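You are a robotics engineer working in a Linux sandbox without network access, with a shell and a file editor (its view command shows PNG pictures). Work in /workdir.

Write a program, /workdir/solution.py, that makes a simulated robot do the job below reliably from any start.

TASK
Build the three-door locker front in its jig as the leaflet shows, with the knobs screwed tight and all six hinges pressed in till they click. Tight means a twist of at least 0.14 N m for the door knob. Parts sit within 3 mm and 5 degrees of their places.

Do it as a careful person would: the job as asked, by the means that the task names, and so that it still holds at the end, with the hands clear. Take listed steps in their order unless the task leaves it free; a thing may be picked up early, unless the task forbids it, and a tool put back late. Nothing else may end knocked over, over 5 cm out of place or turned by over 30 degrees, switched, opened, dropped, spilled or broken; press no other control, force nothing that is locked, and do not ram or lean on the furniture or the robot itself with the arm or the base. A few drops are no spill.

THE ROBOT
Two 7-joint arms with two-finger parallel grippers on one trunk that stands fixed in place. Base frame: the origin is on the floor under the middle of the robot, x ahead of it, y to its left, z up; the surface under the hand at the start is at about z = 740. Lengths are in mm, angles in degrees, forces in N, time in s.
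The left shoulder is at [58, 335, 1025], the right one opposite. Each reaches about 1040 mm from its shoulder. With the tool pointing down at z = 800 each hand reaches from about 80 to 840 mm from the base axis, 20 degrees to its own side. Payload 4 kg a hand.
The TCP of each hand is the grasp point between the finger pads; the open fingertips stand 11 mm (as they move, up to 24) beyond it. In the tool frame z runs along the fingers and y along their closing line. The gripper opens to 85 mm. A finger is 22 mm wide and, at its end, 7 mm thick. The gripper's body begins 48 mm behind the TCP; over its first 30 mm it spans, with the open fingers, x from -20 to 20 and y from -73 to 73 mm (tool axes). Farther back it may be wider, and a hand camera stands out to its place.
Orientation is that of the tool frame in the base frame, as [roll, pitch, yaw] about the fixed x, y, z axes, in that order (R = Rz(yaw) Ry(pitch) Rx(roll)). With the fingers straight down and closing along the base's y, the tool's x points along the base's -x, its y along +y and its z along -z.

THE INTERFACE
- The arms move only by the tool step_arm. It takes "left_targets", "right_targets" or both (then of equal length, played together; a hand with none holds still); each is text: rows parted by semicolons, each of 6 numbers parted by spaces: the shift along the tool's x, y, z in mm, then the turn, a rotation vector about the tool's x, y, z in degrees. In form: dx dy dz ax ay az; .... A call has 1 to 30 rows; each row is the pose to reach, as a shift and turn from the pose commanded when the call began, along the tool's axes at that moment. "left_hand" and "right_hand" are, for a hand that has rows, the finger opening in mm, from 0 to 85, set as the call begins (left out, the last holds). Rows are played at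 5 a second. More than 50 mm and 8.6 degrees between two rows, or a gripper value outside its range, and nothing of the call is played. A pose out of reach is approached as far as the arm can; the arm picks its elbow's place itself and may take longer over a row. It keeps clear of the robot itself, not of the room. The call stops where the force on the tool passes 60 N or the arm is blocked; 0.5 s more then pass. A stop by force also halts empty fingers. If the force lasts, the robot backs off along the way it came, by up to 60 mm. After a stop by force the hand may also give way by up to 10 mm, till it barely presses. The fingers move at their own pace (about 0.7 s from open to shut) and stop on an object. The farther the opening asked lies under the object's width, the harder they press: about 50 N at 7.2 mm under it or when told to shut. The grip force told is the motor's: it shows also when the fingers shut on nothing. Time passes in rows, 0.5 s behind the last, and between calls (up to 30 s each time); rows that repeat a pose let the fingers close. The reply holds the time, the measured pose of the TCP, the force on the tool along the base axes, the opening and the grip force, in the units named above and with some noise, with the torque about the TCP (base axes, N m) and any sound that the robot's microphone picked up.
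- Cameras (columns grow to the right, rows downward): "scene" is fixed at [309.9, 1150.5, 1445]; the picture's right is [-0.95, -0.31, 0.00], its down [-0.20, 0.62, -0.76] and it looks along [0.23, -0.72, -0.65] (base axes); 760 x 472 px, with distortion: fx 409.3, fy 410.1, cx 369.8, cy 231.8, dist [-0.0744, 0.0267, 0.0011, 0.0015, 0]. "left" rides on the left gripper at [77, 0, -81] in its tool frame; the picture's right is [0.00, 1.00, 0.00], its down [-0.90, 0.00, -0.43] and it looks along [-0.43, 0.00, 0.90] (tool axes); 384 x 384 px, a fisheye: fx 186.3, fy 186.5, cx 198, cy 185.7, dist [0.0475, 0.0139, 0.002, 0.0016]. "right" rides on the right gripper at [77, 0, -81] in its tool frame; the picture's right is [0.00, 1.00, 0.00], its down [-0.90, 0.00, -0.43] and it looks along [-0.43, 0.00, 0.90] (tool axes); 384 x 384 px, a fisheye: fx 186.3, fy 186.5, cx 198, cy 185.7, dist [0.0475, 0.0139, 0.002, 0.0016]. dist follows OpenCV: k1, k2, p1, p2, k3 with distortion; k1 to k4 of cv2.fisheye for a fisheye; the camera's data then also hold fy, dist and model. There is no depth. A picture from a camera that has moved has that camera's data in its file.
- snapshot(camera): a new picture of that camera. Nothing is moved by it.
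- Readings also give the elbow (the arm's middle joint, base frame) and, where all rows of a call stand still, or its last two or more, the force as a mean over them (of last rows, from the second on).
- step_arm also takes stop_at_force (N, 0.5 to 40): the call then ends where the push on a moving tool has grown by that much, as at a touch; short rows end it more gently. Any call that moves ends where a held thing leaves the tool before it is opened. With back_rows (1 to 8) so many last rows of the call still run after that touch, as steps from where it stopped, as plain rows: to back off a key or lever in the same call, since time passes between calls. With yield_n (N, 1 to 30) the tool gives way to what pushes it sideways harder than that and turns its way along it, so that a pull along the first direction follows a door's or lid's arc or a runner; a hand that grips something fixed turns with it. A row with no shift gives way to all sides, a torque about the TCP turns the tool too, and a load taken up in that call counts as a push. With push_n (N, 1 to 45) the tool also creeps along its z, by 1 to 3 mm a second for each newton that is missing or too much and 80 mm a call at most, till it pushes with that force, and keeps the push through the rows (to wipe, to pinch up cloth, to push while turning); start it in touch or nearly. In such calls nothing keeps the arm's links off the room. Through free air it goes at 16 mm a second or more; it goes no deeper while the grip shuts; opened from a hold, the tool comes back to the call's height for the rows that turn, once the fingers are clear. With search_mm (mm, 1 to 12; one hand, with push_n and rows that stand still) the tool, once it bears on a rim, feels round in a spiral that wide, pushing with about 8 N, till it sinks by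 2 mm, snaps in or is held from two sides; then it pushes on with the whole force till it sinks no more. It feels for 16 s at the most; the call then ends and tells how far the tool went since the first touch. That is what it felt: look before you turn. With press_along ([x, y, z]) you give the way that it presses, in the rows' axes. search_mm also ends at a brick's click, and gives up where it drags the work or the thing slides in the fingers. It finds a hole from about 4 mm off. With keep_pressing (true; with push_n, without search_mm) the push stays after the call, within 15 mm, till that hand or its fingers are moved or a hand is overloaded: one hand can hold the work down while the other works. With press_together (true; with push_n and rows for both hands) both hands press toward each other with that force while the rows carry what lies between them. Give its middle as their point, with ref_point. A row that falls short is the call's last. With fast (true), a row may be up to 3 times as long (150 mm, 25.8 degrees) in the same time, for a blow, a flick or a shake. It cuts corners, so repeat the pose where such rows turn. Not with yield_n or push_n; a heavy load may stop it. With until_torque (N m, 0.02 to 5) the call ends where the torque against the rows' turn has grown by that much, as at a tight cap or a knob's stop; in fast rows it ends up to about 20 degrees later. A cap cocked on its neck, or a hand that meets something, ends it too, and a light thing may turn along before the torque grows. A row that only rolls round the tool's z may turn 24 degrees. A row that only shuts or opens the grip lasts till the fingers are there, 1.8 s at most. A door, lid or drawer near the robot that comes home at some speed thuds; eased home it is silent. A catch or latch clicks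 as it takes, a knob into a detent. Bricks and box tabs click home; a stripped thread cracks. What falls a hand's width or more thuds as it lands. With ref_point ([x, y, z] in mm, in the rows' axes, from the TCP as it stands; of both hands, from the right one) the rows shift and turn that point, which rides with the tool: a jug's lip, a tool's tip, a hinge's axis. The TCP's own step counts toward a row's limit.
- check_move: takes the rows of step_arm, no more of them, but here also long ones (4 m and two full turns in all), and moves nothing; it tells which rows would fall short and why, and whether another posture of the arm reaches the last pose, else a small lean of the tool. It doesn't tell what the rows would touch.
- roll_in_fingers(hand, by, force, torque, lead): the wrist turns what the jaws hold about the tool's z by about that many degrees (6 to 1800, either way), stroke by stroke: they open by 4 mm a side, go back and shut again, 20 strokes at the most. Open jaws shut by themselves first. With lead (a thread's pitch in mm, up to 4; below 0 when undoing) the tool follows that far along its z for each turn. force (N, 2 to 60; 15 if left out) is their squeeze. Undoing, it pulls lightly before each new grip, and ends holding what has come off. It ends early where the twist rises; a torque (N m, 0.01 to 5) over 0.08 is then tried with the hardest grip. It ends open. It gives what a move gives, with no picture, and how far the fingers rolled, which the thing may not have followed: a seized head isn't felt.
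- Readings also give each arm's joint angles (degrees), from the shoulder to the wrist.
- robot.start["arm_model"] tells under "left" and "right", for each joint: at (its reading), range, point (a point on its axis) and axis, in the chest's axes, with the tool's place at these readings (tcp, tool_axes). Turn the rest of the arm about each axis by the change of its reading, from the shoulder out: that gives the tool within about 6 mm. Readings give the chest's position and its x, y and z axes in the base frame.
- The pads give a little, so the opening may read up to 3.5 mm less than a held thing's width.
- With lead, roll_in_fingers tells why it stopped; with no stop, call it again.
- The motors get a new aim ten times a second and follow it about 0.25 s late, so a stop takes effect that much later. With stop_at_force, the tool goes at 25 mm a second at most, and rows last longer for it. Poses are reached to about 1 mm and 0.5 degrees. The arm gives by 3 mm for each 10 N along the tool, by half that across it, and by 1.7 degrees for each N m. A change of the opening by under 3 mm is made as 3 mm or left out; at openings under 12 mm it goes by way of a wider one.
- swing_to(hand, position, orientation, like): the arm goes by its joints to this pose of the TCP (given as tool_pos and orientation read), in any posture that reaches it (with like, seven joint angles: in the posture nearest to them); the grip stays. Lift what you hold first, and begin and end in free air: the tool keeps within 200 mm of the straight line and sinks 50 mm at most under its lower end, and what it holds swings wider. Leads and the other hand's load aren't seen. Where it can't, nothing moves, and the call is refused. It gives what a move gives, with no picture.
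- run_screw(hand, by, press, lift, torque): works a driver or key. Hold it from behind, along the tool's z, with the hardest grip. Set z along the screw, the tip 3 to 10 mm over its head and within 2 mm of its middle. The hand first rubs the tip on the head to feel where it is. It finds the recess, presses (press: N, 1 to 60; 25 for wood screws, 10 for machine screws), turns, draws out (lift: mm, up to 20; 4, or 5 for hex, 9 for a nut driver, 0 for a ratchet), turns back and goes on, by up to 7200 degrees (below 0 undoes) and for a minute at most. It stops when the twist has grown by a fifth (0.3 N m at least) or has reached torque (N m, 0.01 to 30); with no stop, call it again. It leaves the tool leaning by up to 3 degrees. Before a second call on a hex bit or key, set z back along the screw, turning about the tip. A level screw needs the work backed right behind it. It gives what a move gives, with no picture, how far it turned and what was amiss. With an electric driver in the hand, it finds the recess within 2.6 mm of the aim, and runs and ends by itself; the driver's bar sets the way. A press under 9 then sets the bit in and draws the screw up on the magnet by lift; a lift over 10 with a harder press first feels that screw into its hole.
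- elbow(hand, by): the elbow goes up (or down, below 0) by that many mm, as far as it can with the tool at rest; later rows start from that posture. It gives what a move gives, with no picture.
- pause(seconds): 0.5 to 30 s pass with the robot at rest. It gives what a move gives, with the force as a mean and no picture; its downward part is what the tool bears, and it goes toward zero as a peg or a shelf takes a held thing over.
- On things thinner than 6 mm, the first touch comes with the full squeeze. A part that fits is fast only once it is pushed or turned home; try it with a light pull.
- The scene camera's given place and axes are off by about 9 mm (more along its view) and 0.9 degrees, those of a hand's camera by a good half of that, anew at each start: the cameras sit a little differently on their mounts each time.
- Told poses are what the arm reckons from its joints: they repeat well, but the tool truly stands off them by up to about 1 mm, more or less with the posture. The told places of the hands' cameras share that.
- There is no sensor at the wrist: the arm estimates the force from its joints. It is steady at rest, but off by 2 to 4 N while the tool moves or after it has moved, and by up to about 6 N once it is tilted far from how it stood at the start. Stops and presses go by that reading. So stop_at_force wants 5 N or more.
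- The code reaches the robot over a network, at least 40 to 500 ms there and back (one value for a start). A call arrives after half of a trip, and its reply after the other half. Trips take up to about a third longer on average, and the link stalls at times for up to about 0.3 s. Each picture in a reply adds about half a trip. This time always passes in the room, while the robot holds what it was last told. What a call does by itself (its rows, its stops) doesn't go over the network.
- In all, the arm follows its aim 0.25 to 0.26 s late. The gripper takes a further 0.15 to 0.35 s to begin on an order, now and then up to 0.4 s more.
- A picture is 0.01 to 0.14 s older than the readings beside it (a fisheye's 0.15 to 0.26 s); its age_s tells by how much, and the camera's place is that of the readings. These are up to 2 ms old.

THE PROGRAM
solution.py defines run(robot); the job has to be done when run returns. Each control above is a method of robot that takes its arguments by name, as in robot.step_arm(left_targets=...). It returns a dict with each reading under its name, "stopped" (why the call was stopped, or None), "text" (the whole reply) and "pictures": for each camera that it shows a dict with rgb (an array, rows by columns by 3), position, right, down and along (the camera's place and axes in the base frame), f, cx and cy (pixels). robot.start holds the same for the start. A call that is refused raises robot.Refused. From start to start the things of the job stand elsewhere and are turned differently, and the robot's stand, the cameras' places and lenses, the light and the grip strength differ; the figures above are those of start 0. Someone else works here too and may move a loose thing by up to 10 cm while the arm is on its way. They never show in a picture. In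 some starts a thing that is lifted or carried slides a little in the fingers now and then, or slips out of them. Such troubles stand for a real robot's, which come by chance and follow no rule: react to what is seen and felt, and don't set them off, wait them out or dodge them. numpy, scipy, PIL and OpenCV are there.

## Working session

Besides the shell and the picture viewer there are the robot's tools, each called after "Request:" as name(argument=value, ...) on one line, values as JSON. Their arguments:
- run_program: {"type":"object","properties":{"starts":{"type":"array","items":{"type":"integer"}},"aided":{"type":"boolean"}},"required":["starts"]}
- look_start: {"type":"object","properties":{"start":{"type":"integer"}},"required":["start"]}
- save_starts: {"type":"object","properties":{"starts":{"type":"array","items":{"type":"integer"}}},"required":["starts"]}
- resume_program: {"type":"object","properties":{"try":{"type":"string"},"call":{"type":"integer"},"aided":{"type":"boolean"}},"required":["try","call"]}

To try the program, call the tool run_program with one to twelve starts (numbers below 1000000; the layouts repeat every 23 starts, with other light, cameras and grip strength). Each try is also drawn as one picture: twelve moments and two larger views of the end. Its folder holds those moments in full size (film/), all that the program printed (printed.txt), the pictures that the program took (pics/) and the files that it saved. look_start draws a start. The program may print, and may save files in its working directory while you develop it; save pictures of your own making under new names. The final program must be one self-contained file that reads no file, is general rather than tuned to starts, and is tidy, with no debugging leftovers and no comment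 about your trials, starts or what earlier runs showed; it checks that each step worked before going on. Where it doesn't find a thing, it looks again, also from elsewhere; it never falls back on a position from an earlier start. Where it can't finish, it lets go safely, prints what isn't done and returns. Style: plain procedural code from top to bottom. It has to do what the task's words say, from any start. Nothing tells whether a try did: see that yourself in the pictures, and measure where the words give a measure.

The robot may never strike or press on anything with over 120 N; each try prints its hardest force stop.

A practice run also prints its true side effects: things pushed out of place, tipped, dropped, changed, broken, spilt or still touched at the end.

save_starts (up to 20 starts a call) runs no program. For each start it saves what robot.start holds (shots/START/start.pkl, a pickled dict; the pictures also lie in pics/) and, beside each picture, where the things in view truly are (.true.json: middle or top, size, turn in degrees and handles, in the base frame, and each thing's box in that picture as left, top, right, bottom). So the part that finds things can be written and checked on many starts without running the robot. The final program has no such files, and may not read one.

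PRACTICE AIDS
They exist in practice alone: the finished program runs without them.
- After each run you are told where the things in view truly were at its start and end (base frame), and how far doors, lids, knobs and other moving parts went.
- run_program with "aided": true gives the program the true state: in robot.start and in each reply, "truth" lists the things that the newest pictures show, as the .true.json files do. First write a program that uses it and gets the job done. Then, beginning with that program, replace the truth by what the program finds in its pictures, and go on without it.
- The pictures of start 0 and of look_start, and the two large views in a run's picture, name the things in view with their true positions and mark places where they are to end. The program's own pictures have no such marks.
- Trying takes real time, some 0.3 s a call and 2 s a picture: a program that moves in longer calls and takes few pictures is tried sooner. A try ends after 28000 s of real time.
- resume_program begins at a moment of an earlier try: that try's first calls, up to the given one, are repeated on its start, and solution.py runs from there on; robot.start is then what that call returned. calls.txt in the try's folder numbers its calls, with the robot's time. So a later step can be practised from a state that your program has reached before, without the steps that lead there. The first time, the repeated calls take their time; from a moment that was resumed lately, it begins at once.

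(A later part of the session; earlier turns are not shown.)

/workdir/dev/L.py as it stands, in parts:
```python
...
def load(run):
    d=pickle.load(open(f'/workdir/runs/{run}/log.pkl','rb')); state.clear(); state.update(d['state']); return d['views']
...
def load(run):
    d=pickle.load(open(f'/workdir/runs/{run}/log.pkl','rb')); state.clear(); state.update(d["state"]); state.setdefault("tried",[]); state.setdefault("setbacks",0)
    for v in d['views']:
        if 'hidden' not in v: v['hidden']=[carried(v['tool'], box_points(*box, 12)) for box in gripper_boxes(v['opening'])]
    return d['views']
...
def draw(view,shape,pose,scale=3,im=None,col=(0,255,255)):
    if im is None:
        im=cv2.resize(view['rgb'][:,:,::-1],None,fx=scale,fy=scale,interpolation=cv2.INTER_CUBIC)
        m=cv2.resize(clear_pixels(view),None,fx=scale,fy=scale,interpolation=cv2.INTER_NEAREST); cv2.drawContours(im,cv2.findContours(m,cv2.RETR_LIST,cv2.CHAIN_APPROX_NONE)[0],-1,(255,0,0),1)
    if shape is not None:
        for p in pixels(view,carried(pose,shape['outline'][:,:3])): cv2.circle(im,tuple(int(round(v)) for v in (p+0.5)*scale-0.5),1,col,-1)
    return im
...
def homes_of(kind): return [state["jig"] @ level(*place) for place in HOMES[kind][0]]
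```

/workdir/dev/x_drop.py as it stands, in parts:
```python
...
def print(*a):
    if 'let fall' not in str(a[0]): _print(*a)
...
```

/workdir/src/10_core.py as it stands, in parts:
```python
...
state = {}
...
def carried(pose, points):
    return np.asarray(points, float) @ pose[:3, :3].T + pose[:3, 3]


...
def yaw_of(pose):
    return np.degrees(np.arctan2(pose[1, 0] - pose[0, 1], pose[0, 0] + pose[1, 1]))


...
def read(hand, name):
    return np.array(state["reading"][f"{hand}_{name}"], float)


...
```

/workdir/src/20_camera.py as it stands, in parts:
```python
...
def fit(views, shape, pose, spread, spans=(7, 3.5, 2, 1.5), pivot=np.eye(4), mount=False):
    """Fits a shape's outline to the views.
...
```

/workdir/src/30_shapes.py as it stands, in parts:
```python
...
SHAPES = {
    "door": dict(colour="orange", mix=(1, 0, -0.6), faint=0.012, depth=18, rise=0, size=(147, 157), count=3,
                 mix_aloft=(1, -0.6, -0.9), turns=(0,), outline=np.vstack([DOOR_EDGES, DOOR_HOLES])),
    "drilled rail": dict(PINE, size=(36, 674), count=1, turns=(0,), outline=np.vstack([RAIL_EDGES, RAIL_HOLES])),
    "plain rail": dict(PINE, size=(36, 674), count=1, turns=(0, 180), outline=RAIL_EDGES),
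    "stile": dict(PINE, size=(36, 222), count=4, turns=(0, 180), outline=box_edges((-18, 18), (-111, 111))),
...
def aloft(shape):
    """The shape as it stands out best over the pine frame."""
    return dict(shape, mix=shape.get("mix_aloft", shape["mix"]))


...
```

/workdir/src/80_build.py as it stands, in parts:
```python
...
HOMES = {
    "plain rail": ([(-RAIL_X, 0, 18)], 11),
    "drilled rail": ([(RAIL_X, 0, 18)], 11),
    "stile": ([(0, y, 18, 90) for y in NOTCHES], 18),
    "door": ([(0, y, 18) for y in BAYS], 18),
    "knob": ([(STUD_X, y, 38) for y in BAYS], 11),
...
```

```bash
cd /workdir; cat src/10_core.py src/60_handle.py
```

```text
"""Builds the three-door locker front: rails, stiles, doors, knobs, hinges.

Lengths are in mm and angles in degrees. A pose is a 4 x 4 matrix in the base frame. A part's
frame lies in the middle of its top face, with z up and y along its length.
"""
from itertools import islice, product

import cv2
import numpy as np
from scipy.linalg import expm, logm
from scipy.ndimage import gaussian_filter1d, map_coordinates, spline_filter
from scipy.optimize import least_squares, linear_sum_assignment
from scipy.spatial.transform import Rotation

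HANDS = ("left", "right")
SIDE = {"left": 1, "right": -1}
SHOULDER = {"left": np.array([58.0, 335, 1025]), "right": np.array([58.0, -335, 1025])}
UPPER_ARM, FOREARM, WRIST_TO_TCP = 421, 314, 310
REACH = (262, 729)                      # of the wrist from the shoulder
TABLE = 740.0
UP = np.array([0.0, 0, 1])

state = {}


class Trouble(Exception):
    """A step did not work out; the caller may try it again."""


# ------------------------------------------------------------------------------------ geometry

def turn(vector):
    return Rotation.from_rotvec(np.asarray(vector, float), degrees=True).as_matrix()


def frame(position=(0, 0, 0), axes=None):
    pose = np.eye(4)
    pose[:3, 3] = position
    if axes is not None:
        pose[:3, :3] = axes
    return pose


def level(x, y, z, yaw=0.0):
    return frame((x, y, z), turn((0, 0, yaw)))


def inv(pose):
    return np.linalg.inv(pose)


def carried(pose, points):
    return np.asarray(points, float) @ pose[:3, :3].T + pose[:3, 3]


def shifted(pose, dx=0.0, dy=0.0, dz=0.0):
    return frame((dx, dy, dz)) @ pose


def nudged(pose, six):
    """The pose shifted and turned along its own axes."""
    return pose @ frame(six[:3], turn(six[3:6]))


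def between(start, end):
    """The shift and turn that lead from one pose to another, along the first one's axes."""
    step = inv(start) @ end
    return np.r_[step[:3, 3], Rotation.from_matrix(step[:3, :3]).as_rotvec(degrees=True)]


def yaw_of(pose):
    return np.degrees(np.arctan2(pose[1, 0] - pose[0, 1], pose[0, 0] + pose[1, 1]))


def tilt_of(pose):
    return np.degrees(np.arccos(np.clip(pose[2, 2], -1, 1)))


def flattened(pose, z):
    return level(pose[0, 3], pose[1, 3], z, yaw_of(pose))


def gap(first, second):
    return float(np.hypot(*(first[:2, 3] - second[:2, 3])))


def heading(angle):
    return np.array([np.cos(np.radians(angle)), np.sin(np.radians(angle))])


def best_of(results):
    """Of pairs of a pose and its score, the one with the highest score."""
    return max(results, key=lambda result: result[1])


def wrap(angle, period=360):
    return (angle + period / 2) % period - period / 2


# -------------------------------------------------------------------------------------- motion

FINGERS_DOWN = np.diag([-1.0, 1, -1])


def tool_pose(position, yaw, pitch=0.0, roll=0.0):
    """At yaw 0 the camera is on the robot's side; pitch points the fingers to the camera's side."""
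    return frame(position, turn((0, 0, yaw)) @ turn((roll, pitch, 0)) @ FINGERS_DOWN)


def wrist_from_shoulder(hand, pose):
    return pose[:3, 3] - WRIST_TO_TCP * pose[:3, 2] - SHOULDER[hand]


def wrist_twist(hand, pose, near=180):
    """The wrist's twist, which runs from 0 to 360 between its stops, and the yaw that goes with it."""
    arm = wrist_from_shoulder(hand, pose)
    bearing = np.degrees(np.arctan2(arm[1], arm[0]))
    twist = near + wrap(SIDE[hand] * (yaw_of(pose[:3, :3] @ FINGERS_DOWN) - bearing) - near)
    return twist, bearing + SIDE[hand] * twist


def tool_angles(hand, pose, near=180):
    yaw = wrist_twist(hand, pose, near)[1]
    roll, pitch, _ = Rotation.from_matrix(turn((0, 0, -yaw)) @ pose[:3, :3] @ FINGERS_DOWN).as_rotvec(degrees=True)
    return np.array([yaw, pitch, roll])


def wrist_bend(hand, pose):
    """How far the tool is bent down from the forearm's line, with the elbow up."""
    arm = wrist_from_shoulder(hand, pose)
    span, outward = np.linalg.norm(arm), arm[:2] / np.hypot(*arm[:2])
    at_wrist = np.arccos(np.clip((span ** 2 + FOREARM ** 2 - UPPER_ARM ** 2) / (2 * span * FOREARM), -1, 1))
    return np.degrees(np.arcsin(arm[2] / span) - at_wrist - np.arctan2(pose[2, 2], pose[:2, 2] @ outward))


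def reaches(hand, pose, spare=0):
    arm = wrist_from_shoulder(hand, pose)
    return (REACH[0] + spare <= np.linalg.norm(arm) <= REACH[1] - spare and arm[0] > 60
            and 4 < wrist_bend(hand, pose) < 112 and abs(wrist_twist(hand, pose)[0] - 180) <= 155 - spare)


def within_reach(hand, pose):
    """The pose, shifted level toward or away from the shoulder as far as the reach demands.

    It also keeps the upper arm from standing upright, where the shoulder would flip over.
    """
    arm = wrist_from_shoulder(hand, pose)
    near, far = np.sqrt(np.maximum(np.square((REACH[0] + 1, REACH[1] - 1)) - arm[2] ** 2, 1))
    near = max(near, np.sqrt(max(FOREARM ** 2 - (UPPER_ARM - arm[2]) ** 2, 0)) + 30)
    radius = np.hypot(*arm[:2])
    return shifted(pose, *(arm[:2] * (np.clip(radius, near, far) / radius - 1)))


def tip_length(opening):
    """How far the fingertips stand beyond the TCP."""
    return float(np.interp(opening, (0, 15, 30, 45, 60, 72, 85), (24.3, 24.3, 23.5, 21.9, 19, 15.7, 11)))


def order(control, **arguments):
    try:
        reply = getattr(state["robot"], control)(**arguments)
    except state["robot"].Refused as refusal:
        raise Trouble(f"{control} was refused: {refusal}")
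    if "left_tool_pos" in reply:
        state["reading"] = reply
    state["heard"] += "".join(line for line in reply["text"].splitlines() if line.startswith("heard"))
    return reply


def read(hand, name):
    return np.array(state["reading"][f"{hand}_{name}"], float)


def tool(hand):
    axes = Rotation.from_euler("xyz", read(hand, "orientation"), degrees=True).as_matrix()
    return frame(read(hand, "tool_pos"), axes)


def play(hand, poses, opening=None, **options):
    """Runs through the poses, which count from where the tool is now. Returns the reply."""
    start = tool(hand)
    options[f"{hand}_targets"] = ";".join(" ".join(f"{v:.3f}" for v in between(start, p)) for p in poses)
    if opening is not None:
        options[f"{hand}_hand"] = float(np.clip(opening, 0, 85))
    return order("step_arm", **options)


def path(hand, goals, pace):
    """Poses on straight ways from goal to goal that keep the wrist between its stops."""
    poses, start = [], tool(hand)
    angles = tool_angles(hand, start, 180 - read(hand, "joint angles")[6])
    for goal in goals:
        span, swing = goal[:3, 3] - start[:3, 3], tool_angles(hand, goal) - angles
        count = int(max(1, np.ceil(np.linalg.norm(span) / pace), np.ceil(np.linalg.norm(swing) / min(8, pace / 4))))
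        poses += [within_reach(hand, tool_pose(start[:3, 3] + share * span, *(angles + share * swing)))
                  for share in np.arange(1, count) / count] + [goal]
        start, angles = goal, angles + swing
    return poses


def move(hand, *goals, opening=None, pace=40, hold=0, within=4.0):
    """Goes through free air by way of the goals; raises Trouble if the tool does not get there."""
    poses, corrections = path(hand, goals, pace) + [goals[-1]] * hold, 2
    while poses:
        count = len(poses) if len(poses) <= 30 else 24
        turned = [np.linalg.norm(between(tool(hand), p)[3:]) > 165 for p in poses[:count]]
        count = turned.index(True) if any(turned) else count
        stopped = play(hand, poses[:count], opening)["stopped"]
        aim, poses, opening = poses[count - 1], poses[count:], None
        miss = between(tool(hand), aim)
        miss = max(np.linalg.norm(miss[:3]), 2.5 * np.linalg.norm(miss[3:]))
        if stopped or miss > (45 if corrections else 6):
            raise Trouble(f"the {hand} hand did not get where it was sent ({stopped or 'out of reach'})")
        if corrections and miss > (6 if poses else within):
            poses, corrections = path(hand, [aim], pace) + [aim] + poses, corrections - 1


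def set_fingers(hand, opening):
    play(hand, [tool(hand)], opening)


def feel(hand, goal, force=7, pace=3.0):
    """Goes slowly straight to the goal. Returns whether a touch ended the move."""
    start = tool(hand)
    step = between(start, goal)
    count = int(np.clip(np.ceil(np.linalg.norm(step[:3]) / pace), 1, 30))
    rows = [nudged(start, step * k / count) for k in range(1, count + 1)]
    return bool(play(hand, rows, stop_at_force=force)["stopped"])


def push(hand, force, rows, **options):
    """Presses straight down while the tool runs through the rows."""
    return play(hand, rows, push_n=force, press_along=[float(v) for v in -tool(hand)[2, :3]], **options)



# ------------------------------------------------------------------------------------ handling

PARKING = {"left": tool_pose((400, 730, 950), 180), "right": tool_pose((420, -580, 950), 180)}

# How far a held part may be off along and about the tool's axes.
SLACK = {"door": (4, 0.5, 2, 3, 3, 6), "hinge": (4, 0.5, 1.5, 1, 6, 1)}
BAR_SLACK = (6, 0.5, 2, 1.5, 3, 0.5)


def travel(hand, goal, opening=None, hold=0):
    """Brings the hand and its load to the goal, after the other hand has made room."""
    other = HANDS[hand == "left"]
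    if goal is not PARKING[hand] and gap(tool(other), PARKING[other]) > 10:
        travel(other, PARKING[other])
    load = state["load"] if state["load"] and state["load"]["hand"] == hand else None
    if not load:
        unwind(hand)
    points = BODY[int(np.clip(max(read(hand, "width"), opening or 0), 0, 85))]
    if load:
        kind = load["part"]["kind"]
        points = np.vstack([points, carried(load["in_hand"], body_of(kind) if kind in PIECES else part_points(kind))])
    goals = route(hand, within_reach(hand, goal), points, solids(without=load and load["part"]))
    move(hand, *goals, opening=opening, pace=25 if load else 40, hold=hold)


def rise(hand, by=35):
    move(hand, within_reach(hand, shifted(tool(hand), dz=by)), pace=15)


def step_back():
    """How much farther off to look from, so that a look after a setback is not the same again."""
    return 20 * (state["setbacks"] % 3)


def look(hand, point, height, yaw):
    """A picture from this height over the point, or from as near to there as the hand gets."""
    poses, height = [], height + step_back()
    for pitch in (0, 8, -12, 16, 24, -24):
        pose = tool_pose((0, 0, 0), yaw, pitch)
        pose[:3, 3] = point + height * UP - carried(pose, CAMERA_MOUNT[:3, 3]) - np.r_[heading(yaw) * height / 8, 0]
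        reached = within_reach(hand, pose)
        poses.append((reached, 1000 * reaches(hand, reached) - round(gap(pose, reached))))
    pose = best_of(poses)[0]
    while pose[2, 3] < 1060 and clearance(carried(pose, BODY[85]), solids()) < 8:
        pose = within_reach(hand, shifted(pose, dz=15))
    travel(hand, pose, 70, hold=2)
    return picture(hand)


def inspect(hand, part, grip):
    """Measures the part and its neighbours from above. Returns whether the grip still fits."""
    kind, before = part["kind"], part["pose"]
    travel(hand, nudged(before @ grip["pose"], (0, 0, -70 - step_back(), 0, 0, 0)), 60, hold=2)
    view = picture(hand)
    if tumbled(part):
        pose, share = match(without_small_parts([view], but=part), kind, before, (4, 2, 1), (0, 1))
        pose, share = before, share * (gap(before, pose) < 8)
    else:
        pose, share = measure([view], kind, before, resting_heights(kind, before, part))
        if kind in PIECES and share < 0.55:             # a shadow may swallow its edges
            pose, share = match(without_small_parts([view], but=part), kind, before, (4, 2, 1, 0.5), (0, 1))
            share *= share > 0.68
    note("inspect", kind, between(before, pose), share)
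    view["dbg"] = (kind, pose)
    if share < 0.55:
        raise Trouble(f"a {kind} is not where it was")
    part["pose"] = pose
    for other in state["parts"]:
        beside = outside(pose[:3, 3], other["pose"], SHAPES[other["kind"]]["size"]) < 70
        if beside and other is not part and not other["placed"] and not tumbled(other):
            near, share = fit([view], SHAPES[other["kind"]], other["pose"], (3, 3, 0, 0, 0, 1))
            other["pose"] = near if share > 0.8 else other["pose"]
    return gap(before, pose) < 10 and any(workable(part, pose, [(hand, grip)], 0))


def squared(kind, in_hand, grip):
    """The part's pose in the tool frame once the pads have centred it and turned it square to them."""
    if kind not in ("door", "knob"):
        across = in_hand[:3, np.argmax(abs(in_hand[1, :2]))]
        square = Rotation.align_vectors([(0, np.sign(across[1]), 0)], [across])[0].as_matrix()
        pivot = frame((0, 0, tip_length(grip["width"]) - 6))
        in_hand = pivot @ frame(axes=square) @ inv(pivot) @ in_hand
    return shifted(in_hand, dy=-carried(in_hand, (STUD_X * (kind == "door"), 0, 0 if kind in PIECES else -3))[1])


def grasp(hand, part, grip):
    """Closes the fingers on the part. A grip that fails stays noted, so that another is chosen next."""
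    kind, at = part["kind"], part["pose"] @ grip["pose"]
    state["tried"].append(at)
    move(hand, within_reach(hand, at @ level(0, 0, -26)), opening=grip["opening"], pace=15, hold=1)
    if feel(hand, at) and np.linalg.norm(between(tool(hand), at)[:3]) > 2:
        raise Trouble(f"the fingers met something at a {kind}")
    set_fingers(hand, grip["squeeze"])
    note("take", kind, between(at, tool(hand)), read(hand, "width"))
    state["load"] = dict(hand=hand, part=part, grip=grip, in_hand=squared(kind, inv(tool(hand)) @ part["pose"], grip))
    if not still_held():
        raise Trouble(f"the fingers missed a {kind}")
    state["tried"].pop()


def lift():
    """Lifts the load a little and sees how a large one sits in the fingers."""
    hand, part = state["load"]["hand"], state["load"]["part"]
    kind = part["kind"]
    if feel(hand, within_reach(hand, shifted(tool(hand), dz=30)), 14, 6) or not still_held():
        raise Trouble(f"a {kind} did not come up with the fingers")
    beside_jig = outside(part["pose"][:3, 3], state["jig"], JIG["size"]) > 0
    if kind == "door" and beside_jig and part["pose"][2, 3] > BLOCK_TOP + 14:       # its block stays behind
        state["fixtures"].append((part["pose"] @ level(0, 0, -18), (100, 100)))
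    if kind not in PIECES:
        check_load()


def held_pose():
    return tool(state["load"]["hand"]) @ state["load"]["in_hand"]


def tool_for(pose, above=0.0):
    """Where the tool must be for its load to be this far above the pose."""
    return shifted(pose, dz=above) @ inv(state["load"]["in_hand"])


def still_held():
    load = state["load"]
    return load and -load["grip"]["give"] < read(load["hand"], "width") - load["grip"]["width"] < 3


def check_load():
    """Measures anew how the load sits in the fingers, which hide a knob too much for that."""
    load = state["load"]
    hand, kind = load["hand"], load["part"]["kind"]
    play(hand, [tool(hand)] * 2)
    if not still_held():
        raise Trouble(f"a {kind} slipped out of the fingers")
    if kind != "knob":
        views, pivot = [picture(hand)], inv(load["in_hand"]) @ level(0, 0, 18)
        shape, slack = aloft(SHAPES[kind]), np.array(SLACK.get(kind, BAR_SLACK))
        fits = [fit(views, shape, held_pose(), slack, (4, 2, 1.5), pivot)]
        if fits[0][1] < 0.82:
            fits += [fit(views, shape, held_pose(), 2 * slack, (span, 6, 4, 2, 1.5), pivot) for span in (8, 16)]
        pose, share = best_of(fits)
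        note("load", kind, between(held_pose(), pose), share)
        views[0]["dbg"] = (kind, pose)
        if share < 0.55:
            raise Trouble(f"a {kind} does not sit in the fingers as it should")
        load["in_hand"] = inv(tool(hand)) @ pose


def release():
    """Opens the fingers and draws the hand back."""
    load = state["load"]
    load["part"]["pose"] = held_pose()
    set_fingers(load["hand"], load["grip"]["opening"])
    state["load"] = None
    rise(load["hand"])


def lay_down(target):
    """Sets the load down where it can lie free."""
    hand, part = state["load"]["hand"], state["load"]["part"]
    unsteady = part["kind"] == "hinge" or tumbled(part)
    travel(hand, tool_for(target, 25))
    feel(hand, tool_for(target, -6), 5, 2)
    note("laid", between(target, held_pose()))
    release()
    part.update(pose=flattened(part["pose"], target[2, 3]), lost=part["lost"] or unsteady)


def touch_top(hand, part, press):
    """Sets the shut fingertips on top of the part."""
    at = part["pose"] @ press["pose"]
    travel(hand, shifted(at, dz=15), 0, hold=3)
    feel(hand, shifted(at, dz=-8), 6, 2)
    return tool(hand)[2, 3] - at[2, 3]


def drag(hand, part, press, target):
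    """Slides or swings a part that lies too far off for a grip nearer, under the fingertips."""
    if abs(touch_top(hand, part, press)) > 5:
        raise Trouble(f"the fingertips missed a {part['kind']}")
    start, way = tool(hand), target @ inv(part["pose"])
    count = int(min(gap(start, way @ start) / 5 + 1, 26))
    push(hand, 14, [start] * 3 + [expm(logm(way).real * k / count) @ start for k in range(1, count + 1)])
    note("dragged", (way @ start - start)[:3, 3], tool(hand)[:3, 3] - start[:3, 3], read(hand, "wrist_force"))
    part.update(pose=flattened(tool(hand) @ inv(start) @ part["pose"], target[2, 3]), lost=True)
    rise(hand)


def let_go():
    """After a setback: sets a load down safely, and gets the hands off whatever they touch."""
    load = state["load"]
    if still_held() and gap(held_pose(), load["part"]["pose"]) + abs(held_pose() - load["part"]["pose"])[2, 3] > 6:
        part, choice = load["part"], [(load["hand"], load["grip"])]
        spots = (spot for spot in free_spots(part) if any(workable(part, spot, choice)))
        try:
            lay_down(part["pose"] if gap(held_pose(), part["pose"]) < 25 else next(spots, part["pose"]))
        except Trouble:
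            if still_held():
                feel(load["hand"], shifted(tool(load["hand"]), dz=TABLE - held_pose()[2, 3]), 6, 4)
    if state["load"]:
        load["part"]["pose"], state["load"] = held_pose(), None
    for hand in HANDS:
        if tool(hand)[2, 3] < 850:
            set_fingers(hand, max(read(hand, "width") + 10, 24))
            play(hand, [shifted(tool(hand), dz=10 * k) for k in range(1, 6)])
    state["upset"] = False


def unwind(hand):
    """Brings an arm whose shoulder, elbow or wrist has flipped over back into its usual posture."""
    joints = read(hand, "joint angles")
    if min(joints[[1, 5]]) < -2 or abs(joints[0]) > 125 or max(abs(joints[[2, 4]])) > 95:
        note("UNWIND", hand, joints)
        play(hand, [shifted(tool(hand), dz=max(1030 - tool(hand)[2, 3], 0) * k / 8) for k in range(1, 9)])
        order("swing_to", hand=hand, position=[450, SIDE[hand] * 335, 1080], orientation=[180, 0, 0],
              like=[0, 20, 0, 85, 0, 75, 0])
```

```bash
cd /workdir; cat > dev/r1.py <<'EOF'
exec(open('/workdir/dev/L.py').read())
import time
note=lambda *a:None
cases=pickle.load(open('/tmp/set.pkl','rb'))
def setup(c):
    state.clear(); state.update(c['base'],parts=[],tried=[],setbacks=0)
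    for k in HOMES:
        if k==c['kind']: break
        for h in homes_of(k): state['parts'].append(dict(kind=k,pose=h,placed=True,lost=False))
def middle(kind,pose): return carried(pose,(0,0,-9))
if __name__=='__main__':
    import collections
    print(collections.Counter((c['kind'],bool(c['real']),c['old']>0.7) for c in cases))
    for i,c in enumerate(cases):
        if c['old']<=0.7:
            setup(c); h=min(homes_of(c['kind']),key=lambda h:np.hypot(*(h[:2,3]-c['centre'][:2])))
            print(i,c['run'],c['n'],c['kind'],c['real'],'rough',c['rough'][:2,3]-c['centre'][:2],'from home',c['centre']-h[:3,3],'yaw',c['yaw'],round(yaw_of(c['rough'])),'tilt',c['tilt'],'old',c['old'])
EOF
python3 dev/r1.py
```

```text
Counter({('stile', True, True): 65, ('door', True, True): 40, ('stile', True, False): 24, ('door', True, False): 13, ('stile', False, False): 9, ('plain rail', True, False): 6, ('plain rail', True, True): 4, ('drilled rail', True, False): 3, ('drilled rail', True, True): 3})
0 0 27 plain rail True rough [ -1.78 -21.09] from home [ 1.78 -0.68 -5.  ] yaw -90.0 0 tilt 13.0 old 0.36
1 0 36 plain rail True rough [-1.78 -0.09] from home [ 1.78 -0.68 -5.  ] yaw -90.0 0 tilt 13.0 old 0.5
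2 12 30 plain rail True rough [ 0.32 17.48] from home [-0.37 -0.46 -9.  ] yaw -90.0 0 tilt 0.0 old 0.39
5 12 63 stile True rough [-32.63   0.61] from home [-0.54  6.39 -4.  ] yaw 90.0 -90 tilt 18.0 old 0.47
6 12 72 stile True rough [-38.63  -5.39] from home [-0.54  6.39 -4.  ] yaw 90.0 -90 tilt 18.0 old 0.44
7 12 75 stile False rough [ 162.37 -144.39] from home [204.11 110.39 -18.  ] yaw 180.0 -63 tilt 0.0 old 0.09
8 12 78 stile False rough [ 180.37 -171.39] from home [204.11 110.39 -18.  ] yaw 180.0 -85 tilt 0.0 old 0.08
12 12 143 stile False rough [324.37 -64.39] from home [ 0.11  0.39 -9.  ] yaw 90.0 -85 tilt 0.0 old 0.18
13 12 146 stile False rough [378.37 -22.39] from home [ 0.11  0.39 -9.  ] yaw 90.0 -62 tilt 0.0 old 0.09
14 5 27 plain rail True rough [-0.03 28.91] from home [ 0.12  0.43 -9.  ] yaw -90.0 0 tilt 0.0 old 0.43
17 5 60 stile True rough [-39.12  -0.44] from home [ 0.11  0.44 -9.  ] yaw -90.0 -90 tilt 0.0 old 0.24
19 5 78 stile True rough [-39.12  -0.44] from home [ 0.13  1.44 -9.  ] yaw 90.0 -90 tilt 0.0 old 0.24
20 5 87 stile True rough [-39.12  -3.44] from home [ 0.13  1.44 -9.  ] yaw 90.0 -90 tilt 0.0 old 0.25
21 5 112 stile True rough [-39.12  -1.44] from home [ 0.09  0.44 -9.  ] yaw -90.0 -90 tilt 0.0 old 0.23
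22 5 121 stile True rough [-39.12   7.56] from home [ 0.09  0.44 -9.  ] yaw -90.0 -90 tilt 0.0 old 0.26
23 5 142 door True rough [ 2.88 -1.44] from home [ 0.14  1.44 -3.  ] yaw -90.0 0 tilt 0.0 old 0.7
26 5 167 door True rough [ 2.88 -1.44] from home [ 0.12  0.44 -4.  ] yaw -91.0 0 tilt 0.0 old 0.56
27 5 176 door True rough [2.88 1.56] from home [ 0.12  0.44 -4.  ] yaw -91.0 0 tilt 0.0 old 0.56
29 5 213 door True rough [ 2.88 -0.44] from home [ 0.12 -0.56 -3.  ] yaw -90.0 0 tilt 0.0 old 0.61
30 5 222 door True rough [2.88 2.56] from home [ 0.12 -0.56 -3.  ] yaw -90.0 0 tilt 0.0 old 0.59
31 6 26 plain rail True rough [ -2.32 -24.28] from home [-0.42 -0.57 -5.  ] yaw -90.0 0 tilt 13.0 old 0.42
34 6 63 stile True rough [-39.58  -1.25] from home [ 0.76  1.25 -4.  ] yaw -89.0 -90 tilt 6.0 old 0.21
42 17 27 plain rail True rough [-1.27 16.9 ] from home [ 4.32  0.23 -2.  ] yaw -89.0 1 tilt 8.0 old 0.45
44 17 50 drilled rail True rough [ -0.32 -28.29] from home [ 0.32  0.35 -9.  ] yaw -90.0 0 tilt 0.0 old 0.46
46 17 68 stile True rough [-39.32  -1.29] from home [ 0.14  0.29 -9.  ] yaw -90.0 -90 tilt 0.0 old 0.43
47 17 77 stile True rough [38.68 -1.29] from home [ 0.14  0.29 -9.  ] yaw -90.0 -90 tilt 0.0 old 0.52
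48 17 80 stile False rough [151.68  66.71] from home [205.26  77.29 -18.  ] yaw -2.0 -89 tilt 0.0 old 0.27
50 17 112 stile True rough [-38.32   0.71] from home [-0.62  0.29 -9.  ] yaw 90.0 -90 tilt 0.0 old 0.44
62 17 230 stile True rough [-0.32 -5.29] from home [12.26 77.29 -5.  ] yaw 180.0 0 tilt 3.0 old 0.68
74 17 346 stile True rough [35.68  2.71] from home [ 3.5  -3.71  1.  ] yaw -90.0 -89 tilt 17.0 old 0.33
75 17 355 stile True rough [35.68  5.71] from home [ 3.5  -3.71  1.  ] yaw -90.0 -89 tilt 17.0 old 0.32
77 17 367 stile False rough [-69.32 -16.29] from home [ 3.5  -2.71  1.  ] yaw -90.0 -87 tilt 17.0 old 0.23
78 17 379 stile True rough [35.68  4.71] from home [ 3.5  -2.71  1.  ] yaw -90.0 -89 tilt 17.0 old 0.43
79 9 42 drilled rail True rough [-0.24 29.  ] from home [ 0.24  0.06 -9.  ] yaw -90.0 -180 tilt 0.0 old 0.37
81 9 60 stile True rough [-40.24  -3.  ] from home [ 1.18  3.   -5.  ] yaw -90.0 -90 tilt 16.0 old 0.19
82 9 69 stile True rough [-40.24   0.  ] from home [ 1.18  3.   -5.  ] yaw -90.0 -90 tilt 16.0 old 0.24
83 9 72 stile False rough [200.76 -55.  ] from home [165.31 -73.   -18.  ] yaw 13.0 -91 tilt 0.0 old 0.19
86 9 112 stile True rough [-39.24  -1.  ] from home [ 0.06  0.   -9.  ] yaw -90.0 -90 tilt 0.0 old 0.4
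87 9 124 stile True rough [-39.24  -4.  ] from home [ 0.06  0.   -9.  ] yaw -90.0 -90 tilt 0.0 old 0.4
88 9 130 stile False rough [ 74.76 177.  ] from home [ 291.43 -109.    -18.  ] yaw 65.0 -91 tilt 0.0 old 0.2
89 9 158 stile True rough [-38.24  -1.  ] from home [-0.57  0.    1.  ] yaw 90.0 -91 tilt 12.0 old 0.27
90 9 167 stile True rough [-38.24   8.  ] from home [-0.57  0.    1.  ] yaw 90.0 -91 tilt 12.0 old 0.28
94 9 248 door True rough [0.76 0.  ] from home [-0.88  1.   -3.  ] yaw -90.0 0 tilt 0.0 old 0.4
95 9 257 door True rough [3.76 0.  ] from home [-0.88  1.   -3.  ] yaw -90.0 0 tilt 0.0 old 0.46
96 9 282 door True rough [2.76 1.  ] from home [ 0.24  1.   -3.  ] yaw -90.0 0 tilt 0.0 old 0.5
97 9 294 door True rough [ 2.76 -2.  ] from home [ 0.24  1.   -3.  ] yaw -90.0 0 tilt 0.0 old 0.52
117 21 63 stile True rough [-38.57   1.46] from home [-0.6  -0.46 -9.  ] yaw 90.0 -90 tilt 0.0 old 0.3
118 21 72 stile True rough [-38.57  -1.54] from home [-0.6  -0.46 -9.  ] yaw 90.0 -90 tilt 0.0 old 0.32
119 21 75 stile False rough [350.43  83.46] from home [ 0.05  2.54 -4.  ] yaw 91.0 83 tilt 15.0 old 0.13
136 2 33 drilled rail True rough [ -1.79 -25.21] from home [-1.17 -0.08 -5.  ] yaw -90.0 0 tilt 13.0 old 0.33
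138 2 57 stile True rough [-39.83  -0.99] from home [ 0.91  0.99 -5.  ] yaw 90.0 -90 tilt 13.0 old 0.21
146 2 143 door True rough [3.17 1.01] from home [-0.32 -1.01 -3.  ] yaw -90.0 0 tilt 0.0 old 0.46
147 2 152 door True rough [0.17 1.01] from home [-0.32 -1.01 -3.  ] yaw -90.0 0 tilt 0.0 old 0.41
148 2 177 door True rough [-0.83  1.01] from home [ 0.99 -0.01 -3.  ] yaw -91.0 0 tilt 0.0 old 0.47
149 2 189 door True rough [-0.83  1.01] from home [ 0.99 -0.01 -3.  ] yaw -91.0 0 tilt 0.0 old 0.47
```

```bash
cd /workdir; grep -h "verify door" runs/030_*/notes.txt | awk '{print $NF}' | sort -n | tr '\n' ' '; echo; grep -h "verify stile" runs/030_*/notes.txt | awk '{print $NF}' | sort -n | tr '\n' ' '; echo;  grep -h "verify .* rail" runs/030_*/notes.txt | awk '{print $NF}' | sort -n | tr '\n' ' '; echo; grep -h "SETBACK" runs/030_*/notes.txt runs/028_*/notes.txt | cut -d']' -f2- | sort | uniq -c | sort -rn; cat src/50_plan.py
```

```text
0.64 0.73 0.78 0.84 0.86 0.87 0.91 0.92 0.92 0.93 0.93 0.95 0.95 0.96 0.96 0.96 0.97 0.98 0.99 0.99 0.99 0.99 0.99 0.99 0.99 0.99 0.99 0.99 0.99 0.99 
0.85 0.86 0.89 0.89 0.89 0.89 0.89 0.89 0.90 0.90 0.90 0.91 0.91 0.91 0.91 0.91 0.91 0.92 0.92 0.92 0.93 0.93 0.93 0.93 0.93 0.94 0.94 0.94 0.94 0.94 0.94 0.95 0.96 0.96 0.96 0.96 0.96 0.96 0.97 0.97 
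0.96 0.98 0.98 0.98 0.98 0.98 0.98 0.98 0.98 0.98 0.98 0.98 0.98 0.98 0.98 0.98 0.98 0.98 0.98 0.98 
      2  SETBACK the right hand did not get where it was sent (stopped in row 4 (right hand): the held thing left the tool; the commanded pose is now the measured one) 
      2  SETBACK the left hand did not get where it was sent (stopped in row 5 (left hand): the held thing left the tool; the commanded pose is now the measured one) 
      2  SETBACK the fingers missed a hinge 
      2  SETBACK a stile did not come up with the fingers 
      2  SETBACK a knob did not come up with the fingers 
      2  SETBACK a hinge did not come up with the fingers 
      1  SETBACK the right hand did not get where it was sent (stopped in row 7 (right hand): the held thing left the tool; the commanded pose is now the measured one) 
      1  SETBACK the right hand did not get where it was sent (stopped in row 14 (right hand): the held thing left the tool; the commanded pose is now the measured one) 
      1  SETBACK the left hand did not get where it was sent (stopped in row 9 (left hand): the held thing left the tool; the commanded pose is now the measured one) 
      1  SETBACK the left hand did not get where it was sent (stopped in row 8 (left hand): the held thing left the tool; the commanded pose is now the measured one) 
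      1  SETBACK the left hand did not get where it was sent (stopped in row 6 (left hand): the held thing left the tool; the commanded pose is now the measured one) 
      1  SETBACK the left hand did not get where it was sent (stopped in row 4 (left hand): the held thing left the tool; the commanded pose is now the measured one) 
      1  SETBACK the left hand did not get where it was sent (stopped in row 12 (left hand): the held thing left the tool; the commanded pose is now the measured one) 
      1  SETBACK the fingers missed a stile 
      1  SETBACK the fingers met something at a stile 
      1  SETBACK a stile is not where it was 
      1  SETBACK a stile does not sit in the fingers as it should 
      1  SETBACK a knob is not where it was 
      1  SETBACK a hinge does not sit in the fingers as it should 
      1  SETBACK a door does not sit in the fingers as it should 


# ------------------------------------------------------------------------------------ planning

BY_HEAD, BY_KNUCKLE, BY_LEAVES = (46, 30, 23), (46, 32, 24), (55, 42, 34)


def hand_points(opening):
    """Points on the wrist and along the edges of the gripper and its camera, in the tool frame."""
    found = [box_points((-52, 45), (-45, 45), (-300, -170), 49)]
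    for box in gripper_boxes(opening) + [((38, 98), (-24, 24), (-125, -66)), ((-52, 38), (-42, 42), (-140, -78))]:
        points = box_points(*box, 12)
        found.append(points[np.isclose(points[..., None], box).sum((1, 2)) > 1])
    return np.vstack(found)


def part_points(kind, margin=0):
    """Points on the part's foot, in its own frame."""
    x, y = np.array(SHAPES[kind]["size"]) / 2 + margin
    return box_points((-x, x), (-y, y), [-SHAPES[kind]["depth"]] * 2, 20)


def grip_at(pose, fingers, cost, firm):
    """fingers holds the opening on the way in, the width that is held and the opening that squeezes.

    The pose is the tool's in the part's frame. Only a firm grip will do for fitting the part.
    """
    return dict(zip(("opening", "width", "squeeze"), fingers), pose=pose, cost=cost, firm=firm, give=3,
                wrist=carried(pose, (0, 0, -WRIST_TO_TCP)))


def make_grip(at, depth, angles, fingers, cost, firm=True):
    """The fingertips straddle the place at and go down to the depth, both in the part's frame."""
    pose = tool_pose((0, 0, 0), *angles)
    tips = carried(pose, [(x, side * (fingers[0] / 2 + 7), tip_length(fingers[1]))
                          for x in (-11, 11) for side in (-1, 1)])
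    pose[:3, 3] = np.r_[at - tips[:, :2].mean(0), depth - tips[:, 2].min()]
    return grip_at(pose, fingers, cost, firm)


def grips_of(kind):
    if kind == "door":
        return [make_grip((STUD_X, 0), 1, (yaw, pitch), (24, 4.5, 0), abs(pitch))
                for yaw in (90, 270) for pitch in (0, 8, -8, 16, 24)]
    if kind == "hinge":
        return ([make_grip((0, 0), -0.7, (yaw, pitch), BY_KNUCKLE, abs(pitch), pitch < 20)
                 for yaw in (0, 180) for pitch in (0, 6, -8, 12, 18, 30)]
                + [make_grip((0, y), -4.8, (yaw, pitch), BY_LEAVES, 4 + abs(pitch))
                   for yaw in (90, 270) for y in (-4, 4) for pitch in (0, 8, -8, 15, -15)])
    if kind == "knob":
        return [make_grip((0, 0), -10.5 - pitch / 7, (yaw, pitch), BY_HEAD, pitch, pitch == 0)
                for yaw in range(0, 360, 30) for pitch in (0, 15, 30, 42)]
    grips = []
    for yaw, pitch in product((90, 270), (0, 8, -10, 16, 24, 32, 40)):
        for y in (0, -30, 30, -60, 60) if kind == "stile" else (0, -25, 25):
            cost = abs(pitch) / 2 + abs(y) / 4
            grips.append(make_grip((0, y), -14, (yaw, pitch), (47, 36, 0), cost))
            grips.append(make_grip((0, y), -7.3, (yaw, pitch), (47, 36, 0), cost + 20, abs(pitch) < 12))
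            for depth, roll in ((-16.5, 4), (-16.5, 8), (-7.5, 3), (-7.5, 6)) if kind == "stile" else ():
                grips += [make_grip((0, y), depth, (yaw, pitch, side * roll), (44, 36, 0),
                                    cost + 50 + 2 * depth + 5 * roll, False) for side in (-1, 1)]
    return grips


def presses_of(kind, y=0):
    """Ways to set the shut fingertips on top of a part, this far along it."""
    return [make_grip((0, y), SHAPES[kind]["rise"], (yaw, pitch), (0, 0, 0), pitch + abs(wrap(yaw, 180)) / 30)
            for yaw in range(0, 360, 30) for pitch in (0, 5, 10, 18, 26, 34, 42, 48)]


def turning_grips_of(kind):
    """Grips on a small part from all around, with its middle in the pads' ends or corners."""
    lines = [(yaw, BY_HEAD) for yaw in range(0, 360, 30)]
    if kind == "hinge":
        lines = [(0, BY_KNUCKLE), (180, BY_KNUCKLE), (90, BY_LEAVES), (270, BY_LEAVES)]
    return [grip_at(tool_pose((0, 0, -1 if fingers == BY_LEAVES else 1.5), yaw, pitch)
                    @ level(aside, 0, deep - tip_length(fingers[1])), (fingers[1] + wider, *fingers[1:]),
                    60 + 2 * abs(aside) - 3 * deep - wider, False)
            for (yaw, fingers), pitch in product(lines, range(-180, 180, 10))
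            for aside, deep, wider in ((0, 8, 14), (0, 3.5, 14), (0, 3.5, 7), (5, 5, 14), (-5, 5, 14),
                                       (8.5, 2.5, 14), (-8.5, 2.5, 14))]


def pinches_of(part):
    """Grips from straight above across a small part as it lies; it may shift as the fingers close."""
    pose, grips = part["pose"], []
    body = carried(pose, body_of(part["kind"]))
    foot = body[:, 2].min()
    depths = (1.5, 4, max(floor_under(pose, part) - foot + 1.5, 7))
    for yaw, x, depth, wider in product(range(0, 360, 15), (0, -5, 5), depths, (12, 6)):
        base = level(*pose[:2, 3], foot, yaw)
        across = carried(inv(base), body)[:, 1]
        fingers = (int(np.ptp(across) + wider), np.ptp(across), 0)
        pinch = make_grip((x, across.min() + fingers[1] / 2), depth, (0,), fingers, 0)["pose"]
        cost = fingers[1] + abs(x) + depth - wider
        grips.append(dict(grip_at(inv(pose) @ base @ pinch, fingers, cost, False), give=22))
    return grips


def by_cost(grips):
    return [(hand, grip) for grip in sorted(grips, key=lambda grip: grip["cost"]) for hand in HANDS]


GRIPS = {kind: by_cost(grips_of(kind)) for kind in SHAPES}
PRESSES = {kind: by_cost(presses_of(kind)) for kind in SHAPES}
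TURNING_GRIPS = {kind: by_cost(turning_grips_of(kind)) for kind in PIECES}
BODY = [hand_points(opening) for opening in range(86)]


def workable(part, pose, choices, spare=2):
    """Yields those choices of hand and grip that reach the part at this pose and have room there."""
    obstacles = solids(without=part)
    wrists = carried(pose, np.reshape([grip["wrist"] for _, grip in choices], (-1, 3)))
    for (hand, grip), wrist in zip(choices, wrists):
        if wrist[2] > TABLE + 150 and ((wrist - SHOULDER[hand]) ** 2).sum() < REACH[1] ** 2:
            at = pose @ grip["pose"]
            if (reaches(hand, at, spare) and reaches(hand, shifted(at, dz=25), spare)
                    and not any((abs(between(at, tried)) < (6, 6, 6, 15, 15, 15)).all() for tried in state["tried"])
                    and clearance(carried(at, BODY[grip["opening"]]), obstacles) > (0.6 if spare else -0.4)):
                yield hand, grip


def alike(kind, pose):
    return [pose @ level(0, 0, 0, yaw) for yaw in SHAPES[kind]["turns"]]


def cheapest_move(how, part, choices, targets, spare=2):
    """Of choices that work where the part lies, the best for one of the targets; None if none works."""
    moves = []
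    for target in targets:
        for hand, grip in islice(workable(part, target, choices, spare), 6):
            ends = [pose @ grip["pose"] for pose in (part["pose"], target)]
            twists, yaws = zip(*(wrist_twist(hand, end) for end in ends))
            stretch = max(np.linalg.norm(wrist_from_shoulder(hand, end)) for end in ends)
            cost = grip["cost"] + abs(yaws[1] - yaws[0]) / 25 + stretch / 100 + max(abs(t - 180) for t in twists) / 60
            moves.append(dict(how=how, part=part, hand=hand, grip=grip, target=target, cost=cost + gap(*ends) / 100))
    return min(moves, key=lambda found: found["cost"], default=None)


def lies_free(kind, pose, margin, obstacles):
    """Whether a part at this pose lies on the bench, or wholly on the board, with this margin around it."""
    x, y = (carried(pose, part_points(kind, margin) * (0.7 if kind in PIECES else 0.5)) - state["jig"][:3, 3]).T[:2]
    area = carried(pose, part_points(kind, margin) + 4 * UP)
    return (BENCH[0] + 12 < x.min() and x.max() < BENCH[1] and BENCH[2] + 30 < y.min() and y.max() < BENCH[3] - 30
            and (area[0, 2] < BOARD or outside(area, state["jig"], JIG["size"]).max() < 0)
            and clearance(area, obstacles) > 0)


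def free_spots(part, margin=28):
    """Yields poses in which the part would lie flat and free, the nearest first."""
    kind, obstacles = part["kind"], solids(without=part)
    places = bench_grid(TABLE)[::10, ::13].reshape(-1, 3)
    yaws = (0,) if kind == "knob" else range(0, 360, 30 if kind in ("stile", "hinge") else 90)
    for place in sorted(places, key=lambda place: np.linalg.norm(place - part["pose"][:3, 3])):
        floor = BOARD if outside(place, state["jig"], JIG["size"]) < 0 else TABLE
        for yaw in sorted(yaws, key=lambda yaw: abs(wrap(yaw - yaw_of(part["pose"])))):
            spot = level(*place[:2], floor + SHAPES[kind]["depth"], yaw)
            if lies_free(kind, spot, 12 if kind == "door" else margin, obstacles):
                yield spot


def landings(kind, spot):
    """The poses in which a part may come to rest when it is let go upright; a hinge tips off its pegs."""
    return [nudged(spot, (0, 0, 0, side * 33, 0, 0)) for side in (-1, 1)] if kind == "hinge" else [spot]


def relay_move(part, home=None):
    """A move to a free spot from which a firm grip takes the part home, or else off the jig; None if there is none."""
    kind = part["kind"]
    choices = list(islice(workable(part, part["pose"], GRIPS[kind]), 30))
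    if tumbled(part):
        steep = [(hand, grip) for hand, grip in TURNING_GRIPS[kind] if grip["pose"][2, 2] < -0.49]
        choices += workable(part, part["pose"], steep)
    if kind in PIECES and not choices:
        choices = list(islice(workable(part, part["pose"], by_cost(pinches_of(part))), 30))
    firm = [(hand, grip) for hand, grip in GRIPS[kind] if grip["firm"] and grip["cost"] < 13]
    spots = free_spots(part)
    if home is None:
        spots = (spot for spot in spots if floor_under(spot, part) == TABLE)
    else:
        firm = [choice for pose in alike(kind, home) for choice in islice(workable(part, pose, firm), 24)]
    spots = (spot for spot in spots if all(any(workable(part, pose, firm, 20)) for pose in landings(kind, spot)))
    for spot in islice(spots, 300) if choices and firm else ():
        found = cheapest_move("relay", part, choices, alike(kind, spot) if kind == "knob" else [spot], 6)
        if found:
            return found
    return None


def turnings(part, pose, spare=2):
    """Ways to turn a tumbled part at this pose toward upright: hand, grip and its pose over the floor at the end."""
    kind, ways, enough = part["kind"], [], 82 if tilt_of(pose) > 100 else 5
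    for hand, grip in workable(part, pose, TURNING_GRIPS[kind], spare):
        slant = 180 - tilt_of(pose @ grip["pose"])
        for pitch in range(-40, 61, 10):
            held = tool_pose((0, 0, 0), 0, pitch) @ inv(grip["pose"])
            if tilt_of(held) < enough:
                held = set_on(kind, frame(axes=held[:3, :3]), 0)
                short = max(1 - carried(held @ grip["pose"], BODY[grip["opening"]])[:, 2].min(), 0)
                cost = max(tilt_of(held), 65) + 3 * short + (slant + abs(pitch) + grip["cost"]) / 4
                ways += [(cost, hand, grip, shifted(held, dz=short))] * bool(short < 4)
    return [way[1:] for way in sorted(ways, key=lambda way: way[0])]


def turn_move(part):
    """A move that turns a tumbled part, or brings it to where there is room for that; None if there is none."""
    if not tumbled(part):
        return None
    kind, pose = part["kind"], part["pose"]
    spots = (spot for spot in free_spots(part, 40)
             if yaw_of(spot) == 0 and any(workable(part, spot, GRIPS[kind][:12], 30)))
    floors = [shifted(spot, dz=-SHAPES[kind]["depth"]) for spot in islice(spots, 0, 75, 5)]
    places = [[floor @ level(0, 0, 0, yaw) for yaw in range(0, 360, 30)] for floor in floors]
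    for (hand, grip, held), turns in product(turnings(part, pose)[:30], places):
        found = cheapest_move("relay", part, [(hand, grip)], [place @ held for place in turns], 25)
        if found:
            return found
    choices = list(islice(workable(part, pose, by_cost(pinches_of(part))), 40))
    for place in sum(places, []) if choices else ():
        target = place @ set_on(kind, frame(axes=pose[:3, :3]), 0)
        found = gap(target, pose) > 25 and cheapest_move("relay", part, choices, [target], 10)
        if found and turnings(part, target, 25):
            return found
    return None


def slides(part):
    """Yields ways over the bench, straight or swung about a stile's end: where to press, the poses and a cost."""
    pose, is_stile = part["pose"], part["kind"] == "stile"
    for angle in range(90, 271, 15):
        across = abs(heading(angle) @ pose[:2, 0])
        yield 0, [shifted(pose, *heading(angle) * length) for length in range(8, 200, 8)], 40 * across * is_stile
    for end, side in product((-1, 1), (-1, 1)) if is_stile else ():
        pivot = level(0, -111 * end, 0)
        yield 85 * end, [pose @ pivot @ level(0, 0, 0, side * angle) @ inv(pivot) for angle in range(3, 76, 3)], 0


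def shortfall(kind, pose):
    """How far the part at this pose lies beyond the reach of its nearest grip."""
    return min(np.linalg.norm(carried(pose, grip["wrist"]) - SHOULDER[hand]) for hand, grip in GRIPS[kind]) - REACH[1]


def eased(obstacles, points):
    """The obstacles, each shrunk by as much as the points already reach into it."""
    depths = [min(clearance(points, [solid]) - 1, 0) for solid in obstacles]
    return [(top @ level(0, 0, depth), np.add(size, 2 * depth)) for (top, size), depth in zip(obstacles, depths)]


def drag_move(part):
    """A slide that brings a part within reach of a grip, or at least nearer to that; None if there is none."""
    kind, moves = part["kind"], []
    obstacles = eased(solids(without=part), carried(part["pose"], part_points(kind, 4) + 4 * UP))
    places, beyond = {y for y, _, _ in slides(part)}, shortfall(kind, part["pose"])
    presses = {y: list(workable(part, part["pose"], by_cost(presses_of(kind, y)))) for y in places}
    for y, targets, cost in slides(part):
        for steps, target in enumerate(targets if presses[y] else ()):
            if not lies_free(kind, target, 4, obstacles):
                break
            choice, left = next(workable(part, target, GRIPS[kind], 8), None), shortfall(kind, target)
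            found = (choice or -10 < left < beyond - 15) and cheapest_move("drag", part, presses[y], [target])
            if found:
                moves.append(dict(found, cost=cost + 2 * steps + (choice[1]["cost"] if choice else 300 + left)))
    return min(moves, key=lambda found: found["cost"], default=None)


def overlap(part, kind, pose):
    """Whether a part reaches over the place that a part of this kind has at this pose."""
    return outside(carried(pose, part_points(kind)), part["pose"], SHAPES[part["kind"]]["size"]).min() < 2


def lies_in(part, home):
    limits = (3, 3, 6 if part["kind"] == "knob" else 3.5 if part["kind"] == "hinge" else 2, 5, 5, 16)
    return any((abs(between(pose, part["pose"])) < limits).all() for pose in alike(part["kind"], home))


def in_the_way(part, home):
    """A loose part that lies over this one or over the home, or None. The part itself may hide its home."""
    kind = part["kind"]
    for other in state["parts"]:
        if other is part:
            foot = lowest(kind, part["pose"]) if kind in PIECES else part["pose"][2, 3] - 18
            hinders = foot > BOARD + 2 and overlap(part, kind, home) and not lies_in(part, home)
        else:
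            on_top = other["pose"][2, 3] > part["pose"][2, 3] + 5 and overlap(other, kind, part["pose"])
            hinders = not other["placed"] and (on_top or overlap(other, kind, home))
        if hinders:
            return other
    return None


def next_move(kind, homes):
    """The next move toward filling the homes with the loose parts of this kind."""
    firm = [(hand, grip) for hand, grip in GRIPS[kind] if grip["firm"]]
    plans, costs = [], []
    for part in loose(kind):
        choices = list(workable(part, part["pose"], firm))
        for home in homes:
            found, obstacle = cheapest_move("fit", part, choices, alike(kind, home)), in_the_way(part, home)
            plans.append((part, home, found, obstacle))
            costs.append((found["cost"] if found else 60 + gap(part["pose"], home) / 100)
                         + 100 * bool(obstacle) - 200 * lies_in(part, home))
    rows, columns = linear_sum_assignment(np.reshape(costs, (-1, len(homes))))
    for k in sorted(rows * len(homes) + columns, key=lambda k: costs[k]):
        part, home, found, obstacle = plans[k]
        if obstacle:
            found = relay_move(obstacle) or turn_move(obstacle) or obstacle is part and found
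        else:
            found = found or relay_move(part, home) or turn_move(part) or drag_move(part)
        if found:
            return found
    state["tried"] = []
    raise Trouble(f"no {kind} is within reach of a grip")


def raised(hand, pose, z):
    """The pose at this height, or as much lower as the wrist's bend demands."""
    higher = shifted(pose, dz=max(z - pose[2, 3], 0))
    too_bent = z > pose[2, 3] and wrist_bend(hand, within_reach(hand, higher)) > 108
    return raised(hand, pose, z - 10) if too_bent else higher


def route(hand, goal, points, obstacles):
    """Goals for a way to the goal that keeps the points, which ride on the tool, clear of things."""
    start = tool(hand)
    first, last = tool_angles(hand, start), tool_angles(hand, goal)
    hub = (490, np.clip((start[1, 3] + goal[1, 3]) / 2, *sorted(SIDE[hand] * np.array((-50, 600)))))
    detours = ([], [(start[:2, 3], first[:1]), (goal[:2, 3], last[:1])], [(hub, first), (hub, last)])
    best, best_room = None, -np.inf
    wanted = min(16, *(clearance(carried(end, points), obstacles) - 2 for end in (start, goal)))
    ways = product((0, 15, 30, 50, 80, 120, 170, 230), range(len(detours)))
    for higher, detour in sorted(ways, key=lambda way: way[0] + 35 * way[1]):
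        z = max(start[2, 3], goal[2, 3]) + higher
        goals = [tool_pose((*place, z), *angles) for place, angles in detours[detour]]
        goals = [within_reach(hand, pose) for pose in (raised(hand, start, z), *goals, raised(hand, goal, z))] + [goal]
        goals = [pose for pose, before in zip(goals, [start] + goals)
                 if abs(between(before, pose)).max() > 0.5] or [goal]
        poses = path(hand, goals, 25)
        room = min(clearance(carried(pose, points), obstacles) for pose in poses)
        bends = [wrist_bend(hand, pose) for pose in [start] + poses]
        if min(bends) < min(3, bends[0] - 1) or max(bends) > max(112, bends[0] + 1, bends[-1] + 1):
            room = min(room, wanted - 0.5, 3)
        if room > best_room:
            best, best_room = goals, room
        if room >= wanted:
            break
    if best_room < min(wanted, 3) - 3:
        raise Trouble(f"the {hand} hand has no clear way")
    return best
```

```bash
cd /workdir; cat > dev/r2.py <<'EOF'
exec(open('/workdir/dev/r1.py').read().split("if __name__")[0])
ims=[]
for i in (23,26,29,94,96,146,148):
    c=cases[i]; setup(c); h=min(homes_of(c['kind']),key=lambda h:np.hypot(*(h[:2,3]-c['centre'][:2])))
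    S=SHAPES['door']
    for sh in (S,aloft(S)):
        print(i,[round(fit(v,sh,h,(8,8,0,0,0,4),(6,3,2,1.5))[1],2) for v in ([c['views'][0]],[c['views'][1]],[c['views'][2]],c['views'])])
    if i in (94,146):
        p=fit(c['views'],S,h,(8,8,0,0,0,4),(6,3,2,1.5))[0]
        ims+=[draw(v,S,p,2) for v in c['views']]
cv2.imwrite('/workdir/m.png',np.vstack([np.hstack(ims[:3]),np.hstack(ims[3:])]))
EOF
python3 dev/r2.py
```

```text
23 [0.37, 0.88, 0.64, 0.7]
23 [0.13, 0.33, 0.25, 0.31]
26 [0.28, 0.67, 0.52, 0.55]
26 [0.14, 0.39, 0.3, 0.46]
29 [0.41, 0.74, 0.55, 0.61]
29 [0.47, 0.91, 0.3, 0.68]
94 [0.48, 0.54, 0.23, 0.4]
94 [0.68, 0.31, 0.22, 0.36]
96 [0.21, 0.66, 0.6, 0.5]
96 [0.41, 0.32, 0.21, 0.46]
146 [0.32, 0.61, 0.45, 0.46]
146 [0.3, 0.27, 0.3, 0.38]
148 [0.65, 0.65, 0.28, 0.47]
148 [0.35, 0.5, 0.51, 0.42]
```

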